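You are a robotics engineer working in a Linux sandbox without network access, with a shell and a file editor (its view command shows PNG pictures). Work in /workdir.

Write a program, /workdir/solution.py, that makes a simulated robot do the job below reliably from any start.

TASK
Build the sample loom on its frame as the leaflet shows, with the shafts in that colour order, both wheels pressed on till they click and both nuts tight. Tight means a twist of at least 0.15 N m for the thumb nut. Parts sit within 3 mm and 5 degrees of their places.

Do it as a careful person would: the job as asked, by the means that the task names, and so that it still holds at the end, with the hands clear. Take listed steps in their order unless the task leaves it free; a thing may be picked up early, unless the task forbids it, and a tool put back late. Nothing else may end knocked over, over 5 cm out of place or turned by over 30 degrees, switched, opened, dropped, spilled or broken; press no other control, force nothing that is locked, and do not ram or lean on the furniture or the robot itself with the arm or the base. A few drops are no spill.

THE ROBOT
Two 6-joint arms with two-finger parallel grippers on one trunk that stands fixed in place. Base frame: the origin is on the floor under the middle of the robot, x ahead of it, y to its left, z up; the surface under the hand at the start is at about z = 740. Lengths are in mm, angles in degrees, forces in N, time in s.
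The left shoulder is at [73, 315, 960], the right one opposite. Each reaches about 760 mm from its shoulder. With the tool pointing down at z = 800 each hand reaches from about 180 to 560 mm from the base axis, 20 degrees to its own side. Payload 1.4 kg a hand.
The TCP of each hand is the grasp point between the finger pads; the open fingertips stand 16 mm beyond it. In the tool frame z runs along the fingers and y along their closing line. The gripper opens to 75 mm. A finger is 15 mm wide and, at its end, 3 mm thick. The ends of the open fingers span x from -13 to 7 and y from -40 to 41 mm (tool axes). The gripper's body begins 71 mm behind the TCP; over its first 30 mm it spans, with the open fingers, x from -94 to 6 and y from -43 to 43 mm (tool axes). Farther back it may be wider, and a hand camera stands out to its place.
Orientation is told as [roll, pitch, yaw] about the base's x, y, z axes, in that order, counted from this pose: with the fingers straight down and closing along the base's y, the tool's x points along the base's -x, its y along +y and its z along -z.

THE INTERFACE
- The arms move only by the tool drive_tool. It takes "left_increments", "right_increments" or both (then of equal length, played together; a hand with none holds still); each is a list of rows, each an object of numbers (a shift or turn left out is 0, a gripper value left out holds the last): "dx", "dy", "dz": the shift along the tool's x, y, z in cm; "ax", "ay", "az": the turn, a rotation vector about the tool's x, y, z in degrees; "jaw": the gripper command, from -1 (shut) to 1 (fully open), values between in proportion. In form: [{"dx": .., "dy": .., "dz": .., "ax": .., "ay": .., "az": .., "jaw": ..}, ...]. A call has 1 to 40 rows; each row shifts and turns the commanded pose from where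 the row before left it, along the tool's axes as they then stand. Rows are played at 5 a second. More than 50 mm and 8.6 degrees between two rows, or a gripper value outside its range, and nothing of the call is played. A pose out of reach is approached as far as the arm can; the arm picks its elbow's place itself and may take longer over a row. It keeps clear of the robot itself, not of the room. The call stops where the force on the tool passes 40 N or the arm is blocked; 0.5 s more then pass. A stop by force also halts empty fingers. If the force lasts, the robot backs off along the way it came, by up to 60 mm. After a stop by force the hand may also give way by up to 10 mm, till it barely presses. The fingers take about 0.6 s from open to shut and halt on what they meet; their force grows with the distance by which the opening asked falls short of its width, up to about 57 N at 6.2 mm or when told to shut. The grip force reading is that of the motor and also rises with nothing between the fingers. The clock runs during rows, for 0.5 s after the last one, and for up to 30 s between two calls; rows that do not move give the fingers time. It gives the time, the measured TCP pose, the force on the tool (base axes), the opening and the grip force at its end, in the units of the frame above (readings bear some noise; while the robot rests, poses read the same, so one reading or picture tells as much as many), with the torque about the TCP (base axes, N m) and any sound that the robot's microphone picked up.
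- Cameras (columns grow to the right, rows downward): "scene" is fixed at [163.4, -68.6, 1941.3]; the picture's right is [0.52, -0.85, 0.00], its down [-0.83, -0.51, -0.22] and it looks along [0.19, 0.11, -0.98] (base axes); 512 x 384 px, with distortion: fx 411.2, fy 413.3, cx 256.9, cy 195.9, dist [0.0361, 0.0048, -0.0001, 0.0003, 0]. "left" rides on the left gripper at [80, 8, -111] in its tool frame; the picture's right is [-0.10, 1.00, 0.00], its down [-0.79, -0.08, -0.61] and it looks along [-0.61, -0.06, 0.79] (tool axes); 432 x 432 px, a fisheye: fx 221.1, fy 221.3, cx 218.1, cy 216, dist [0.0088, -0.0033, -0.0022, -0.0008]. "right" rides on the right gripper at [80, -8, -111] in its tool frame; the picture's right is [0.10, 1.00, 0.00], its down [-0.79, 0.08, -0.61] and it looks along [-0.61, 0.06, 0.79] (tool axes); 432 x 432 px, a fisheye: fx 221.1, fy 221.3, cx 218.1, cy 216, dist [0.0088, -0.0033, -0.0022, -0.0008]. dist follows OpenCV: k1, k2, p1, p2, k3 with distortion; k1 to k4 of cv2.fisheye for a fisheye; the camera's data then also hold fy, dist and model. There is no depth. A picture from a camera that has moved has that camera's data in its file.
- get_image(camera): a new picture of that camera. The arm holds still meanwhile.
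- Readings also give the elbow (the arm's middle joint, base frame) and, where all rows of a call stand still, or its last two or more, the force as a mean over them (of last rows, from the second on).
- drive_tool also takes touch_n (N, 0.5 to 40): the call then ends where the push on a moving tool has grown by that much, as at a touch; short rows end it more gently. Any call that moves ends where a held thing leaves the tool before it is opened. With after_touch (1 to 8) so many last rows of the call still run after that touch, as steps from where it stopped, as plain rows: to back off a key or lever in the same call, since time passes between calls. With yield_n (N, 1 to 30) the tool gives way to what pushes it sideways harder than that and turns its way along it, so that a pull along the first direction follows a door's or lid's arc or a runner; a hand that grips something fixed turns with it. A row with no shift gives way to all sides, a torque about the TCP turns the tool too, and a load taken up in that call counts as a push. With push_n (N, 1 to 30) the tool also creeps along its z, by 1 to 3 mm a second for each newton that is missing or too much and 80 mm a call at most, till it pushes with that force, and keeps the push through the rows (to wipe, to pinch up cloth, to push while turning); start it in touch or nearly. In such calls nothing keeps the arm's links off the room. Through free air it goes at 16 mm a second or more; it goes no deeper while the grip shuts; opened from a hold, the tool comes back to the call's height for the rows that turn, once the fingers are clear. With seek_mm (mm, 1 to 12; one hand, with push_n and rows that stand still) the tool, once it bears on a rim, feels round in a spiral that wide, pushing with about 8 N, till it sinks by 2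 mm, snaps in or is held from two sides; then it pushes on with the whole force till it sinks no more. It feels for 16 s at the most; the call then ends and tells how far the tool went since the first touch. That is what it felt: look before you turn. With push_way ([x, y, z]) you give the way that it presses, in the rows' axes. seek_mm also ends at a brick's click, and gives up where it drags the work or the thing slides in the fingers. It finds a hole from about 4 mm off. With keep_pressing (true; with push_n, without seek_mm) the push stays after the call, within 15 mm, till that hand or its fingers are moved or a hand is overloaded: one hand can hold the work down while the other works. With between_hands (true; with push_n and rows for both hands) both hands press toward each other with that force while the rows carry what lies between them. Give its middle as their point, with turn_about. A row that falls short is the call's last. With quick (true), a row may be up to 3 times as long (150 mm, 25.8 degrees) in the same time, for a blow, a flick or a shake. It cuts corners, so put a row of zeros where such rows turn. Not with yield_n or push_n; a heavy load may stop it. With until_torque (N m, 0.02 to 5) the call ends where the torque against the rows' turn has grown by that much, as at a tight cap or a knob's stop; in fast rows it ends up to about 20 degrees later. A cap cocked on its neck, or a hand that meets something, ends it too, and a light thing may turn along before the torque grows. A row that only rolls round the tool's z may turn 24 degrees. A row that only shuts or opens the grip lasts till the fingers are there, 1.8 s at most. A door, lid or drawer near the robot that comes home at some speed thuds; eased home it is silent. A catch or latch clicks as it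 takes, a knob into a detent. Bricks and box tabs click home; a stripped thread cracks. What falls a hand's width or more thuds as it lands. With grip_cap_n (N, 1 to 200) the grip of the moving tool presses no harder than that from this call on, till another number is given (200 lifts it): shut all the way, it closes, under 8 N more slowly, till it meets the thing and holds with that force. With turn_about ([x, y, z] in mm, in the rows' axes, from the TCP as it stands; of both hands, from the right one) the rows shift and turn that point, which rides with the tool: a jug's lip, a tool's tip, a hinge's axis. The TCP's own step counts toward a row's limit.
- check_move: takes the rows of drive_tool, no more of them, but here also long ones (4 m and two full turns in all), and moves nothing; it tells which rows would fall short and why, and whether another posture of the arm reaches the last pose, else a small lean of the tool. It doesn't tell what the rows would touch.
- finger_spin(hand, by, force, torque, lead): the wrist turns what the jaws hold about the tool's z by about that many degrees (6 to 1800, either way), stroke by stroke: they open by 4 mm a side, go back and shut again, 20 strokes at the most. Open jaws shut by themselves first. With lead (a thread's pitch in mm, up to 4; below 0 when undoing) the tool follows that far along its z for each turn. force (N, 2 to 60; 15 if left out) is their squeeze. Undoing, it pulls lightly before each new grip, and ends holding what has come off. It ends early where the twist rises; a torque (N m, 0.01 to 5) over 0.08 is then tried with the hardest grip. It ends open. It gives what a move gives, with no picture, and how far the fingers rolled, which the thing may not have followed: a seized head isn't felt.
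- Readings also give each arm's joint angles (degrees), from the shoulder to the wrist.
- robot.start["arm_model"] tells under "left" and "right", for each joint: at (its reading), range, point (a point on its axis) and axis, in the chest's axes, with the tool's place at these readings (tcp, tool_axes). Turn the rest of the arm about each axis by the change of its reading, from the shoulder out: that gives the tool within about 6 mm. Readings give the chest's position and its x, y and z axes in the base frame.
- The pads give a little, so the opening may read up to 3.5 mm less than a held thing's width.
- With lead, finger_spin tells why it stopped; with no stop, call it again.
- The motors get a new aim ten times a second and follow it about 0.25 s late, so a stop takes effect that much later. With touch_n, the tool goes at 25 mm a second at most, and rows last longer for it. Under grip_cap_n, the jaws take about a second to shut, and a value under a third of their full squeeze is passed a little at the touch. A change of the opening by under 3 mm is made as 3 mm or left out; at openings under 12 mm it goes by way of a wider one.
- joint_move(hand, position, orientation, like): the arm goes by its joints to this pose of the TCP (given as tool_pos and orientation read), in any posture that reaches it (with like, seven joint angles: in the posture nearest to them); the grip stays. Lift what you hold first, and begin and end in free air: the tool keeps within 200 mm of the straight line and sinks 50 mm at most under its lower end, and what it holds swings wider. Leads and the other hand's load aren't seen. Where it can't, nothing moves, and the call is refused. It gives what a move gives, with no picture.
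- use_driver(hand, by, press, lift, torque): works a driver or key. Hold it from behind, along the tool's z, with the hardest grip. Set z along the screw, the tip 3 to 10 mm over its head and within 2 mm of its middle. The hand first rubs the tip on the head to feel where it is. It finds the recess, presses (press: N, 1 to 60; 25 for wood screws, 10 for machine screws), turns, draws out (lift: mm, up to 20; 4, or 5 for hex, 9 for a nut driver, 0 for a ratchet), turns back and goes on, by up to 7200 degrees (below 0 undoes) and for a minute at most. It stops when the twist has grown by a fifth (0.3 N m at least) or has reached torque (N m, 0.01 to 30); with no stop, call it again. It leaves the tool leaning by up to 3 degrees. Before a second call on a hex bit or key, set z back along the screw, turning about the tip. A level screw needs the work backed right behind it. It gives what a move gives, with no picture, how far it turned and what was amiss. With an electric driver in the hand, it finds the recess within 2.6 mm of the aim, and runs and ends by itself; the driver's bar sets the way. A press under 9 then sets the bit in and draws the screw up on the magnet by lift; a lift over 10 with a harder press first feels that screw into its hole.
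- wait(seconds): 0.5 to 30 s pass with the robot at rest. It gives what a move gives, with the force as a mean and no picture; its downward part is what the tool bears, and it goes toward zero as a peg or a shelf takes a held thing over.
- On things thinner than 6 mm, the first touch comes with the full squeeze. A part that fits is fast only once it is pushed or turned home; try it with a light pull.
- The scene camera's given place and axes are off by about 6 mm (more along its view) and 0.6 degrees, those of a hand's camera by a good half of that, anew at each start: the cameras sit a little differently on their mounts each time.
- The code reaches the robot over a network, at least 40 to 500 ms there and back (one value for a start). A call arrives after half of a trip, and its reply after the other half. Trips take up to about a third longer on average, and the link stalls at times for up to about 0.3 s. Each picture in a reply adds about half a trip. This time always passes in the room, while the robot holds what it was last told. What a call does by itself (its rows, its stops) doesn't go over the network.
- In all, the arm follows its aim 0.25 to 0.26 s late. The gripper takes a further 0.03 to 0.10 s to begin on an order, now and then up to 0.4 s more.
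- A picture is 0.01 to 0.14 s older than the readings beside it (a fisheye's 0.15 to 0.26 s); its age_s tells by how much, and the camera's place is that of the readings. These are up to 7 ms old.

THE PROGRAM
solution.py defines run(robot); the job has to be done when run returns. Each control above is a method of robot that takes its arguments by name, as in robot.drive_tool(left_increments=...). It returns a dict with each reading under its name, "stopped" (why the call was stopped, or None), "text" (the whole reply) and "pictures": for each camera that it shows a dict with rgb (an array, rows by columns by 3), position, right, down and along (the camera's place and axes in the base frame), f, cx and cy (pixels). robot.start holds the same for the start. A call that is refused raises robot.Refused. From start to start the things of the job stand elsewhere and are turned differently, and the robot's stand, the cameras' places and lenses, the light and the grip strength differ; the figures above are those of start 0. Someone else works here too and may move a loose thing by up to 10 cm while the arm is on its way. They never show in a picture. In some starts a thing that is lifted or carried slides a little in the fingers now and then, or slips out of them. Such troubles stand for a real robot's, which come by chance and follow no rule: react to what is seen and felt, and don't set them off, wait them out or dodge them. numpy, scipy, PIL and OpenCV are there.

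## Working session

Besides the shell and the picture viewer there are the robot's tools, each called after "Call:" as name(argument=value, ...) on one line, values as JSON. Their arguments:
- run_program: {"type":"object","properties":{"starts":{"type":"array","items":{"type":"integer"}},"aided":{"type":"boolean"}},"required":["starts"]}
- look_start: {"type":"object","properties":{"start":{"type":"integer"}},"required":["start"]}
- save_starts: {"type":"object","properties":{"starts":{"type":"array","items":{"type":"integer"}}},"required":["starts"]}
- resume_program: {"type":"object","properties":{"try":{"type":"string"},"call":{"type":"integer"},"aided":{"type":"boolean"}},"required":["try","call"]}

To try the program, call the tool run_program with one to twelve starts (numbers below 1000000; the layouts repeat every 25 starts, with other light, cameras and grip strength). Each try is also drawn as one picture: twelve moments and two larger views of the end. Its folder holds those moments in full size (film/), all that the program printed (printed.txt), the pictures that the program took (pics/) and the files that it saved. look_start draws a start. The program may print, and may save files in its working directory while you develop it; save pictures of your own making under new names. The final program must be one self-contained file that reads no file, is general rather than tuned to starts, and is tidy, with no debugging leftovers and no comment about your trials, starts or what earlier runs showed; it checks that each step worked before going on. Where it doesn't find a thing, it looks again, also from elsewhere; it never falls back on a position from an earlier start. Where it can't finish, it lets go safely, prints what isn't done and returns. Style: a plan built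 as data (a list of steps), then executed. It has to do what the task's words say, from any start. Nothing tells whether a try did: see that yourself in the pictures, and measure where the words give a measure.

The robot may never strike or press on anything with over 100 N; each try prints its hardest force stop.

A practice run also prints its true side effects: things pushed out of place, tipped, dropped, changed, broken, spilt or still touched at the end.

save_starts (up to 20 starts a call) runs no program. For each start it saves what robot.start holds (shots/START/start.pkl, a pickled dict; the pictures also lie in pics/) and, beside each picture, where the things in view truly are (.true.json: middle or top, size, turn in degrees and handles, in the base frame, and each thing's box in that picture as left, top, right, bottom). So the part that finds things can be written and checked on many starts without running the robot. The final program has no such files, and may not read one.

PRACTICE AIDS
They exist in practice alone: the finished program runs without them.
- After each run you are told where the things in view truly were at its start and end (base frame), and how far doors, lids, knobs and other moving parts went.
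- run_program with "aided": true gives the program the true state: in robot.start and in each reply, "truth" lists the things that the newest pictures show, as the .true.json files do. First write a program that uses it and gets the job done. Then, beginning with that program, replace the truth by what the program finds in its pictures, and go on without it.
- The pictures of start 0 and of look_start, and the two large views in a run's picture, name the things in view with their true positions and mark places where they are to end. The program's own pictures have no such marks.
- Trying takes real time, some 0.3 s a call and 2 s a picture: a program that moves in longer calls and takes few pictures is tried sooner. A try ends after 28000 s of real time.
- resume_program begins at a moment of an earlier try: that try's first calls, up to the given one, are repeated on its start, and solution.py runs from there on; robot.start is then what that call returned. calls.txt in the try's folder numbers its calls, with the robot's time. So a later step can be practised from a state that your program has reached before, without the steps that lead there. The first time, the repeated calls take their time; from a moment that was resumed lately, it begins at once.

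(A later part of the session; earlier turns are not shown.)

Call:
run_program(starts=[605,606,607,608,609,610,611,612,613,614])

```text
start 605: the program ran to its end; ended at 2876 s after 1346 calls; force stops 0; side effects: none; picture: runs/038_start605/film.png
truly, at the start (base frame, mm): heddle shaft middle [325.0, 225.0, 846.0], turned -89.0 degrees; heddle shaft middle [367.0, 226.0, 846.0], turned -89.0 degrees; heddle shaft middle [409.0, 227.0, 846.0], turned -89.0 degrees; heddle shaft middle [451.0, 228.0, 846.0], turned -89.0 degrees; reed middle [283.0, 224.0, 798.0], turned -89.0 degrees; castle post middle [527.0, 317.0, 848.0], turned -89.0 degrees; beater arm middle [528.0, 262.0, 818.0], turned -89.0 degrees; castle post middle [530.0, 152.0, 848.0], turned 91.0 degrees; beater arm middle [529.0, 207.0, 818.0], turned 91.0 degrees; apron roller middle [291.0, -437.0, 767.0], turned 180.0 degrees; cross beam middle [406.0, -430.0, 757.0], turned -90.0 degrees; apron roller middle [351.0, -437.0, 767.0], turned 180.0 degrees; cross beam middle [458.0, -430.0, 757.0], turned -90.0 degrees; beater cap middle [511.0, -430.0, 765.0], turned -90.0 degrees; castle top middle [669.0, -429.0, 756.0], turned 177.0 degrees; ratchet wheel middle [307.0, 85.0, 772.0], turned 1.0 degrees
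truly, at the end (base frame, mm): heddle shaft middle [418.0, -92.0, 909.0], turned -87.0 degrees; heddle shaft middle [437.0, -92.0, 909.0], turned -88.0 degrees; heddle shaft middle [455.0, -92.0, 909.0], turned -87.0 degrees; heddle shaft middle [473.0, -91.0, 909.0], turned -87.0 degrees; reed middle [283.0, 224.0, 798.0], turned -89.0 degrees; castle post middle [441.0, 21.0, 887.0], turned -88.0 degrees; beater arm middle [528.0, 262.0, 818.0], turned -89.0 degrees; castle post middle [451.0, -205.0, 887.0], turned 92.0 degrees; beater arm middle [529.0, 207.0, 818.0], turned 91.0 degrees; apron roller middle [317.0, -105.0, 798.0], turned 2.0 degrees; cross beam middle [279.0, -100.0, 849.0], turned 93.0 degrees; apron roller middle [536.0, -96.0, 798.0], turned 2.0 degrees; cross beam middle [576.0, -87.0, 849.0], turned -88.0 degrees; beater cap middle [511.0, -430.0, 765.0], turned -90.0 degrees; castle top middle [446.0, -91.0, 966.0], turned -88.0 degrees; ratchet wheel middle [322.0, -233.0, 798.0], turned 3.0 degrees
Trouble with the back wheel: the right hand does not hold it.
Trouble with the back wheel: it does not sit in its place.
Trouble with the back wheel: it would not go in.
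Trouble with the back wheel: it would not go in.
Trouble with the back wheel: it did not click.
Not done: cut off by the practice deadline.

start 606: the program ran to its end; ended at 2801 s after 1297 calls; force stops 0; side effects: sl reed is still touched; picture: runs/038_start606/film.png
truly, at the start (base frame, mm): heddle shaft middle [324.0, 279.0, 846.0], turned -90.0 degrees; heddle shaft middle [366.0, 280.0, 846.0], turned -90.0 degrees; heddle shaft middle [408.0, 280.0, 846.0], turned -90.0 degrees; heddle shaft middle [450.0, 280.0, 846.0], turned -90.0 degrees; reed middle [282.0, 279.0, 798.0], turned -90.0 degrees; castle post middle [528.0, 369.0, 848.0], turned -90.0 degrees; beater arm middle [528.0, 314.0, 818.0], turned -90.0 degrees; castle post middle [529.0, 204.0, 848.0], turned 90.0 degrees; beater arm middle [528.0, 259.0, 818.0], turned 90.0 degrees; apron roller middle [291.0, -386.0, 767.0], turned -180.0 degrees; cross beam middle [406.0, -380.0, 757.0], turned -90.0 degrees; apron roller middle [351.0, -386.0, 767.0], turned -180.0 degrees; cross beam middle [469.0, -393.0, 757.0], turned 88.0 degrees; beater cap middle [511.0, -380.0, 765.0], turned -90.0 degrees; castle top middle [584.0, -380.0, 764.0], turned -90.0 degrees; ratchet wheel middle [304.0, 139.0, 772.0], turned 0.0 degrees
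truly, at the end (base frame, mm): heddle shaft middle [423.0, -50.0, 909.0], turned -90.0 degrees; heddle shaft middle [441.0, -50.0, 909.0], turned -90.0 degrees; heddle shaft middle [459.0, -50.0, 909.0], turned -90.0 degrees; heddle shaft middle [477.0, -50.0, 909.0], turned -90.0 degrees; reed middle [361.0, -48.0, 959.0], turned -90.0 degrees; castle post middle [450.0, 63.0, 888.0], turned -90.0 degrees; beater arm middle [362.0, 63.0, 857.0], turned -90.0 degrees; castle post middle [450.0, -163.0, 888.0], turned 90.0 degrees; beater arm middle [362.0, -163.0, 857.0], turned 89.0 degrees; apron roller middle [320.0, -57.0, 798.0], turned 0.0 degrees; cross beam middle [283.0, -50.0, 849.0], turned 90.0 degrees; apron roller middle [540.0, -57.0, 798.0], turned 0.0 degrees; cross beam middle [580.0, -49.0, 849.0], turned -90.0 degrees; beater cap middle [511.0, -380.0, 765.0], turned -90.0 degrees; castle top middle [450.0, -50.0, 966.0], turned -89.0 degrees; ratchet wheel middle [320.0, -186.0, 798.0], turned -180.0 degrees
Trouble with the blue shaft: found no free way for the left arm.
Not done: cut off by the practice deadline.

start 607: the program ran to its end; ended at 2625 s after 1317 calls; force stops 0; side effects: none; picture: runs/038_start607/film.png
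truly, at the start (base frame, mm): heddle shaft middle [313.0, 166.0, 846.0], turned -89.0 degrees; heddle shaft middle [355.0, 167.0, 846.0], turned -89.0 degrees; heddle shaft middle [397.0, 168.0, 846.0], turned -89.0 degrees; heddle shaft middle [439.0, 168.0, 846.0], turned -89.0 degrees; reed middle [271.0, 166.0, 798.0], turned -89.0 degrees; castle post middle [516.0, 257.0, 848.0], turned -89.0 degrees; beater arm middle [517.0, 202.0, 818.0], turned -89.0 degrees; castle post middle [518.0, 92.0, 848.0], turned 91.0 degrees; beater arm middle [517.0, 147.0, 818.0], turned 91.0 degrees; apron roller middle [291.0, -487.0, 767.0], turned 180.0 degrees; cross beam middle [406.0, -480.0, 757.0], turned -90.0 degrees; apron roller middle [351.0, -487.0, 767.0], turned 180.0 degrees; cross beam middle [458.0, -480.0, 757.0], turned -90.0 degrees; beater cap middle [511.0, -480.0, 765.0], turned -90.0 degrees; castle top middle [584.0, -480.0, 764.0], turned -90.0 degrees; ratchet wheel middle [294.0, 26.0, 772.0], turned 1.0 degrees
truly, at the end (base frame, mm): heddle shaft middle [423.0, -150.0, 909.0], turned -90.0 degrees; heddle shaft middle [441.0, -150.0, 909.0], turned -90.0 degrees; heddle shaft middle [459.0, -151.0, 909.0], turned -90.0 degrees; heddle shaft middle [477.0, -151.0, 909.0], turned -90.0 degrees; reed middle [362.0, -151.0, 861.0], turned -90.0 degrees; castle post middle [450.0, -37.0, 888.0], turned -90.0 degrees; beater arm middle [362.0, -37.0, 857.0], turned -90.0 degrees; castle post middle [450.0, -263.0, 888.0], turned 90.0 degrees; beater arm middle [362.0, -263.0, 857.0], turned 90.0 degrees; apron roller middle [320.0, -157.0, 798.0], turned -180.0 degrees; cross beam middle [283.0, -150.0, 849.0], turned 90.0 degrees; apron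 roller middle [540.0, -157.0, 798.0], turned 0.0 degrees; cross beam middle [581.0, -150.0, 849.0], turned -90.0 degrees; beater cap middle [362.0, -150.0, 927.0], turned -90.0 degrees; castle top middle [450.0, -150.0, 966.0], turned -89.0 degrees; ratchet wheel middle [320.0, -286.0, 798.0], turned 0.0 degrees
The loom is built.

start 608: the program ran to its end; ended at 2663 s after 1390 calls; force stops 0; side effects: sl cap is still touched; picture: runs/038_start608/film.png
truly, at the start (base frame, mm): heddle shaft middle [323.0, 267.0, 846.0], turned -89.0 degrees; heddle shaft middle [365.0, 268.0, 846.0], turned -89.0 degrees; heddle shaft middle [407.0, 268.0, 846.0], turned -89.0 degrees; heddle shaft middle [449.0, 269.0, 846.0], turned -89.0 degrees; reed middle [281.0, 267.0, 798.0], turned -89.0 degrees; castle post middle [526.0, 358.0, 848.0], turned -89.0 degrees; beater arm middle [526.0, 303.0, 818.0], turned -89.0 degrees; castle post middle [528.0, 193.0, 848.0], turned 91.0 degrees; beater arm middle [527.0, 248.0, 818.0], turned 91.0 degrees; apron roller middle [291.0, -387.0, 767.0], turned 180.0 degrees; cross beam middle [406.0, -380.0, 757.0], turned -90.0 degrees; apron roller middle [351.0, -387.0, 767.0], turned 180.0 degrees; cross beam middle [458.0, -380.0, 757.0], turned -90.0 degrees; beater cap middle [511.0, -380.0, 765.0], turned -90.0 degrees; castle top middle [584.0, -380.0, 764.0], turned -90.0 degrees; ratchet wheel middle [304.0, 127.0, 772.0], turned 1.0 degrees
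truly, at the end (base frame, mm): heddle shaft middle [423.0, -51.0, 909.0], turned -90.0 degrees; heddle shaft middle [441.0, -51.0, 909.0], turned -90.0 degrees; heddle shaft middle [458.0, -51.0, 909.0], turned -90.0 degrees; heddle shaft middle [477.0, -51.0, 909.0], turned -90.0 degrees; reed middle [363.0, -50.0, 861.0], turned -90.0 degrees; castle post middle [450.0, 63.0, 887.0], turned -91.0 degrees; beater arm middle [362.0, 63.0, 857.0], turned -90.0 degrees; castle post middle [450.0, -163.0, 887.0], turned 90.0 degrees; beater arm middle [362.0, -163.0, 857.0], turned 90.0 degrees; apron roller middle [320.0, -57.0, 798.0], turned 0.0 degrees; cross beam middle [283.0, -51.0, 849.0], turned -90.0 degrees; apron roller middle [540.0, -57.0, 798.0], turned 0.0 degrees; cross beam middle [581.0, -50.0, 849.0], turned 90.0 degrees; beater cap middle [361.0, -48.0, 932.0], turned -90.0 degrees; castle top middle [449.0, -51.0, 966.0], turned -90.0 degrees; ratchet wheel middle [320.0, -186.0, 798.0], turned 0.0 degrees
Trouble with the blue shaft: found no free way for the left arm.
Trouble with the reed: the jaws did not get round it.
Not done: cut off by the practice deadline.

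start 609: the program ran to its end; ended at 2795 s after 1278 calls; force stops 0; side effects: none; picture: runs/038_start609/film.png
truly, at the start (base frame, mm): heddle shaft middle [336.0, 178.0, 846.0], turned -89.0 degrees; heddle shaft middle [378.0, 179.0, 846.0], turned -89.0 degrees; heddle shaft middle [420.0, 180.0, 846.0], turned -89.0 degrees; heddle shaft middle [462.0, 180.0, 846.0], turned -89.0 degrees; reed middle [294.0, 177.0, 798.0], turned -89.0 degrees; castle post middle [538.0, 270.0, 848.0], turned -89.0 degrees; beater arm middle [539.0, 215.0, 818.0], turned -89.0 degrees; castle post middle [541.0, 105.0, 848.0], turned 91.0 degrees; beater arm middle [540.0, 160.0, 818.0], turned 91.0 degrees; apron roller middle [291.0, -486.0, 767.0], turned -180.0 degrees; cross beam middle [406.0, -480.0, 757.0], turned -90.0 degrees; apron roller middle [351.0, -486.0, 767.0], turned -180.0 degrees; cross beam middle [458.0, -480.0, 757.0], turned -90.0 degrees; beater cap middle [511.0, -480.0, 765.0], turned -90.0 degrees; castle top middle [676.0, -442.0, 756.0], turned 178.0 degrees; ratchet wheel middle [318.0, 38.0, 772.0], turned 1.0 degrees
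truly, at the end (base frame, mm): heddle shaft middle [423.0, -150.0, 909.0], turned -90.0 degrees; heddle shaft middle [441.0, -150.0, 909.0], turned -90.0 degrees; heddle shaft middle [459.0, -150.0, 909.0], turned -90.0 degrees; heddle shaft middle [477.0, -150.0, 909.0], turned -90.0 degrees; reed middle [294.0, 177.0, 798.0], turned -89.0 degrees; castle post middle [450.0, -37.0, 888.0], turned -91.0 degrees; beater arm middle [362.0, -37.0, 857.0], turned -90.0 degrees; castle post middle [450.0, -263.0, 888.0], turned 90.0 degrees; beater arm middle [540.0, 160.0, 818.0], turned 91.0 degrees; apron roller middle [320.0, -157.0, 798.0], turned -180.0 degrees; cross beam middle [283.0, -150.0, 849.0], turned 90.0 degrees; apron roller middle [540.0, -157.0, 798.0], turned -180.0 degrees; cross beam middle [581.0, -150.0, 849.0], turned -90.0 degrees; beater cap middle [511.0, -480.0, 765.0], turned -90.0 degrees; castle top middle [450.0, -150.0, 966.0], turned -89.0 degrees; ratchet wheel middle [320.0, -286.0, 798.0], turned 0.0 degrees
Trouble with the front roller: it slipped out of the right hand.
Trouble with the front roller: it slipped out of the right hand.
Trouble with the back beam: it slipped out of the right hand.
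Not done: cut off by the practice deadline.

start 610: the program ran to its end; ended at 2405 s after 1227 calls; force stops 0; side effects: none; picture: runs/038_start610/film.png
truly, at the start (base frame, mm): heddle shaft middle [286.0, 327.0, 846.0], turned -90.0 degrees; heddle shaft middle [328.0, 327.0, 846.0], turned -90.0 degrees; heddle shaft middle [370.0, 327.0, 846.0], turned -90.0 degrees; heddle shaft middle [412.0, 327.0, 846.0], turned -90.0 degrees; reed middle [244.0, 327.0, 798.0], turned -90.0 degrees; castle post middle [490.0, 415.0, 848.0], turned -90.0 degrees; beater arm middle [490.0, 360.0, 818.0], turned -90.0 degrees; castle post middle [490.0, 250.0, 848.0], turned 90.0 degrees; beater arm middle [490.0, 305.0, 818.0], turned 90.0 degrees; apron roller middle [241.0, -337.0, 767.0], turned 180.0 degrees; cross beam middle [356.0, -330.0, 757.0], turned -90.0 degrees; apron roller middle [301.0, -337.0, 767.0], turned 180.0 degrees; cross beam middle [408.0, -330.0, 757.0], turned -90.0 degrees; beater cap middle [461.0, -330.0, 765.0], turned -90.0 degrees; castle top middle [534.0, -330.0, 764.0], turned -90.0 degrees; ratchet wheel middle [265.0, 187.0, 772.0], turned 0.0 degrees
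truly, at the end (base frame, mm): heddle shaft middle [373.0, 0.0, 909.0], turned -90.0 degrees; heddle shaft middle [391.0, 0.0, 909.0], turned -90.0 degrees; heddle shaft middle [409.0, 0.0, 909.0], turned -90.0 degrees; heddle shaft middle [427.0, 0.0, 909.0], turned -90.0 degrees; reed middle [312.0, 1.0, 861.0], turned 90.0 degrees; castle post middle [400.0, 113.0, 887.0], turned -91.0 degrees; beater arm middle [312.0, 113.0, 857.0], turned -90.0 degrees; castle post middle [400.0, -113.0, 887.0], turned 90.0 degrees; beater arm middle [312.0, -113.0, 857.0], turned 89.0 degrees; apron roller middle [270.0, -7.0, 798.0], turned 0.0 degrees; cross beam middle [233.0, 0.0, 849.0], turned -90.0 degrees; apron roller middle [490.0, -7.0, 798.0], turned 0.0 degrees; cross beam middle [531.0, 0.0, 849.0], turned -90.0 degrees; beater cap middle [312.0, 0.0, 927.0], turned -90.0 degrees; castle top middle [400.0, -1.0, 966.0], turned -90.0 degrees; ratchet wheel middle [270.0, -136.0, 798.0], turned 0.0 degrees
The loom is built.

start 611: the program ran to its end; ended at 2771 s after 1308 calls; force stops 0; side effects: sl arm is still touched; picture: runs/038_start611/film.png
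truly, at the start (base frame, mm): heddle shaft middle [384.0, 174.0, 846.0], turned -91.0 degrees; heddle shaft middle [426.0, 174.0, 846.0], turned -91.0 degrees; heddle shaft middle [468.0, 173.0, 846.0], turned -91.0 degrees; heddle shaft middle [510.0, 173.0, 846.0], turned -91.0 degrees; reed middle [342.0, 174.0, 798.0], turned -91.0 degrees; castle post middle [589.0, 260.0, 848.0], turned -91.0 degrees; beater arm middle [588.0, 205.0, 818.0], turned -91.0 degrees; castle post middle [587.0, 95.0, 848.0], turned 89.0 degrees; beater arm middle [588.0, 150.0, 818.0], turned 89.0 degrees; apron roller middle [341.0, -486.0, 767.0], turned -180.0 degrees; cross beam middle [456.0, -480.0, 757.0], turned -90.0 degrees; apron roller middle [401.0, -486.0, 767.0], turned -180.0 degrees; cross beam middle [508.0, -480.0, 757.0], turned -90.0 degrees; beater cap middle [561.0, -480.0, 765.0], turned -90.0 degrees; castle top middle [634.0, -480.0, 764.0], turned -90.0 degrees; ratchet wheel middle [362.0, 34.0, 772.0], turned -1.0 degrees
truly, at the end (base frame, mm): heddle shaft middle [475.0, -150.0, 909.0], turned -90.0 degrees; heddle shaft middle [493.0, -150.0, 909.0], turned -90.0 degrees; heddle shaft middle [511.0, -150.0, 909.0], turned -90.0 degrees; heddle shaft middle [529.0, -150.0, 909.0], turned -90.0 degrees; reed middle [322.0, 178.0, 798.0], turned -91.0 degrees; castle post middle [501.0, -37.0, 888.0], turned -90.0 degrees; beater arm middle [414.0, -37.0, 857.0], turned -90.0 degrees; castle post middle [503.0, -262.0, 888.0], turned 90.0 degrees; beater arm middle [414.0, -263.0, 889.0], turned 90.0 degrees; apron roller middle [372.0, -157.0, 798.0], turned -180.0 degrees; cross beam middle [335.0, -151.0, 849.0], turned 90.0 degrees; apron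 roller middle [592.0, -156.0, 798.0], turned 0.0 degrees; cross beam middle [633.0, -150.0, 849.0], turned 90.0 degrees; beater cap middle [561.0, -480.0, 765.0], turned -90.0 degrees; castle top middle [502.0, -150.0, 966.0], turned -89.0 degrees; ratchet wheel middle [372.0, -286.0, 798.0], turned 0.0 degrees
Not done: cut off by the practice deadline.

start 612: the program ran to its end; ended at 2625 s after 1321 calls; force stops 0; side effects: none; picture: runs/038_start612/film.png
truly, at the start (base frame, mm): heddle shaft middle [325.0, 130.0, 846.0], turned -88.0 degrees; heddle shaft middle [367.0, 131.0, 846.0], turned -88.0 degrees; heddle shaft middle [409.0, 133.0, 846.0], turned -88.0 degrees; heddle shaft middle [451.0, 134.0, 846.0], turned -88.0 degrees; reed middle [283.0, 128.0, 798.0], turned -88.0 degrees; castle post middle [526.0, 225.0, 848.0], turned -88.0 degrees; beater arm middle [528.0, 170.0, 818.0], turned -88.0 degrees; castle post middle [532.0, 60.0, 848.0], turned 92.0 degrees; beater arm middle [530.0, 115.0, 818.0], turned 92.0 degrees; apron roller middle [291.0, -537.0, 767.0], turned 180.0 degrees; cross beam middle [406.0, -530.0, 757.0], turned -90.0 degrees; apron roller middle [351.0, -537.0, 767.0], turned 180.0 degrees; cross beam middle [458.0, -530.0, 757.0], turned -90.0 degrees; beater cap middle [511.0, -530.0, 765.0], turned -90.0 degrees; castle top middle [584.0, -530.0, 764.0], turned -90.0 degrees; ratchet wheel middle [310.0, -11.0, 772.0], turned 2.0 degrees
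truly, at the end (base frame, mm): heddle shaft middle [423.0, -200.0, 909.0], turned -90.0 degrees; heddle shaft middle [441.0, -200.0, 909.0], turned -90.0 degrees; heddle shaft middle [459.0, -200.0, 909.0], turned -90.0 degrees; heddle shaft middle [477.0, -200.0, 909.0], turned -90.0 degrees; reed middle [361.0, -200.0, 861.0], turned -90.0 degrees; castle post middle [450.0, -87.0, 888.0], turned -91.0 degrees; beater arm middle [362.0, -87.0, 857.0], turned -91.0 degrees; castle post middle [450.0, -313.0, 888.0], turned 90.0 degrees; beater arm middle [362.0, -313.0, 857.0], turned 91.0 degrees; apron roller middle [321.0, -207.0, 798.0], turned 180.0 degrees; cross beam middle [283.0, -200.0, 849.0], turned 90.0 degrees; apron roller middle [540.0, -207.0, 798.0], turned 0.0 degrees; cross beam middle [582.0, -200.0, 849.0], turned 90.0 degrees; beater cap middle [363.0, -199.0, 927.0], turned -90.0 degrees; castle top middle [450.0, -200.0, 966.0], turned -90.0 degrees; ratchet wheel middle [320.0, -336.0, 798.0], turned 0.0 degrees
The loom is built.

start 613: the program ran to its end; ended at 2696 s after 1376 calls; force stops 0; side effects: sl arm is still touched; picture: runs/038_start613/film.png
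truly, at the start (base frame, mm): heddle shaft middle [385.0, 178.0, 846.0], turned -92.0 degrees; heddle shaft middle [427.0, 177.0, 846.0], turned -92.0 degrees; heddle shaft middle [469.0, 176.0, 846.0], turned -92.0 degrees; heddle shaft middle [511.0, 174.0, 846.0], turned -92.0 degrees; reed middle [343.0, 180.0, 798.0], turned -92.0 degrees; castle post middle [592.0, 259.0, 848.0], turned -92.0 degrees; beater arm middle [590.0, 204.0, 818.0], turned -92.0 degrees; castle post middle [586.0, 94.0, 848.0], turned 88.0 degrees; beater arm middle [588.0, 149.0, 818.0], turned 88.0 degrees; apron roller middle [337.0, -474.0, 767.0], turned 179.0 degrees; cross beam middle [452.0, -469.0, 757.0], turned -91.0 degrees; apron roller middle [397.0, -474.0, 767.0], turned 179.0 degrees; cross beam middle [504.0, -470.0, 757.0], turned -91.0 degrees; beater cap middle [557.0, -470.0, 765.0], turned -91.0 degrees; castle top middle [630.0, -471.0, 764.0], turned -91.0 degrees; ratchet wheel middle [359.0, 39.0, 772.0], turned -2.0 degrees
truly, at the end (base frame, mm): heddle shaft middle [473.0, -150.0, 909.0], turned -90.0 degrees; heddle shaft middle [491.0, -150.0, 909.0], turned -90.0 degrees; heddle shaft middle [509.0, -150.0, 909.0], turned -90.0 degrees; heddle shaft middle [527.0, -150.0, 909.0], turned -90.0 degrees; reed middle [322.0, 182.0, 798.0], turned -92.0 degrees; castle post middle [500.0, -37.0, 888.0], turned -91.0 degrees; beater arm middle [412.0, -37.0, 887.0], turned -90.0 degrees; castle post middle [500.0, -263.0, 888.0], turned 90.0 degrees; beater arm middle [567.0, 152.0, 818.0], turned 88.0 degrees; apron roller middle [370.0, -158.0, 798.0], turned 180.0 degrees; cross beam middle [333.0, -150.0, 849.0], turned 90.0 degrees; apron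 roller middle [590.0, -157.0, 798.0], turned 0.0 degrees; cross beam middle [631.0, -150.0, 849.0], turned -90.0 degrees; beater cap middle [558.0, -470.0, 765.0], turned -91.0 degrees; castle top middle [500.0, -150.0, 966.0], turned -90.0 degrees; ratchet wheel middle [370.0, -286.0, 798.0], turned 0.0 degrees
Trouble with the right post: it would not go in.
Trouble with the right nut: it slipped out of the right hand.
Not done: cut off by the practice deadline.

start 614: the program ran to its end; ended at 2342 s after 826 calls; force stops 0; side effects: none; picture: runs/038_start614/film.png
truly, at the start (base frame, mm): heddle shaft middle [369.0, 273.0, 846.0], turned -92.0 degrees; heddle shaft middle [411.0, 271.0, 846.0], turned -92.0 degrees; heddle shaft middle [453.0, 269.0, 846.0], turned -92.0 degrees; heddle shaft middle [495.0, 268.0, 846.0], turned -92.0 degrees; reed middle [327.0, 275.0, 798.0], turned -92.0 degrees; castle post middle [577.0, 353.0, 848.0], turned -92.0 degrees; beater arm middle [575.0, 298.0, 818.0], turned -92.0 degrees; castle post middle [570.0, 188.0, 848.0], turned 88.0 degrees; beater arm middle [572.0, 243.0, 818.0], turned 88.0 degrees; apron roller middle [341.0, -386.0, 767.0], turned -180.0 degrees; cross beam middle [456.0, -380.0, 757.0], turned -90.0 degrees; apron roller middle [401.0, -386.0, 767.0], turned -180.0 degrees; cross beam middle [508.0, -380.0, 757.0], turned -90.0 degrees; beater cap middle [561.0, -380.0, 765.0], turned -90.0 degrees; castle top middle [634.0, -380.0, 764.0], turned -90.0 degrees; ratchet wheel middle [343.0, 134.0, 772.0], turned -2.0 degrees
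truly, at the end (base frame, mm): heddle shaft middle [364.0, 281.0, 846.0], turned -92.0 degrees; heddle shaft middle [411.0, 271.0, 846.0], turned -92.0 degrees; heddle shaft middle [453.0, 269.0, 846.0], turned -92.0 degrees; heddle shaft middle [495.0, 268.0, 846.0], turned -92.0 degrees; reed middle [327.0, 275.0, 798.0], turned -92.0 degrees; castle post middle [577.0, 353.0, 848.0], turned -92.0 degrees; beater arm middle [575.0, 298.0, 818.0], turned -92.0 degrees; castle post middle [570.0, 188.0, 848.0], turned 88.0 degrees; apron roller middle [370.0, -57.0, 798.0], turned 0.0 degrees; cross beam middle [456.0, -380.0, 757.0], turned -90.0 degrees; apron roller middle [590.0, -57.0, 798.0], turned 0.0 degrees; cross beam middle [458.0, -206.0, 810.0], turned -109.0 degrees; beater cap middle [561.0, -380.0, 765.0], turned -90.0 degrees; castle top middle [634.0, -380.0, 764.0], turned -90.0 degrees; ratchet wheel middle [370.0, -186.0, 798.0], turned -180.0 degrees; thumb nut middle [489.0, 126.0, 756.0], turned -116.0 degrees
Trouble with the front roller: it does not sit in its place.
Trouble with the back beam: it slipped out of the right hand.
Trouble with the back beam: did not find it.
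Trouble with the back beam: did not find it.
Trouble with the back beam: did not find it.
Trouble with the back beam: found no way to take hold of it.
Trouble with the back beam: did not find it.
Not done: back beam (did not find it)
Not done: front beam (not begun)
Not done: left post (not begun)
Not done: right post (not begun)
Not done: blue shaft (not begun)
Not done: green shaft (not begun)
Not done: yellow shaft (not begun)
Not done: red shaft (not begun)
Not done: castle top (not begun)
Not done: right nut (not begun)
Not done: left nut (not begun)
Not done: left beater arm (not begun)
Not done: right beater arm (not begun)
Not done: reed (not begun)
Not done: beater cap (not begun)
```

```bash
cd /workdir; cp final_solution.py solution.py; python3 -c "import solution"; grep -c -e OutOfTime -e '#dev' solution.py
```

```text
0
```

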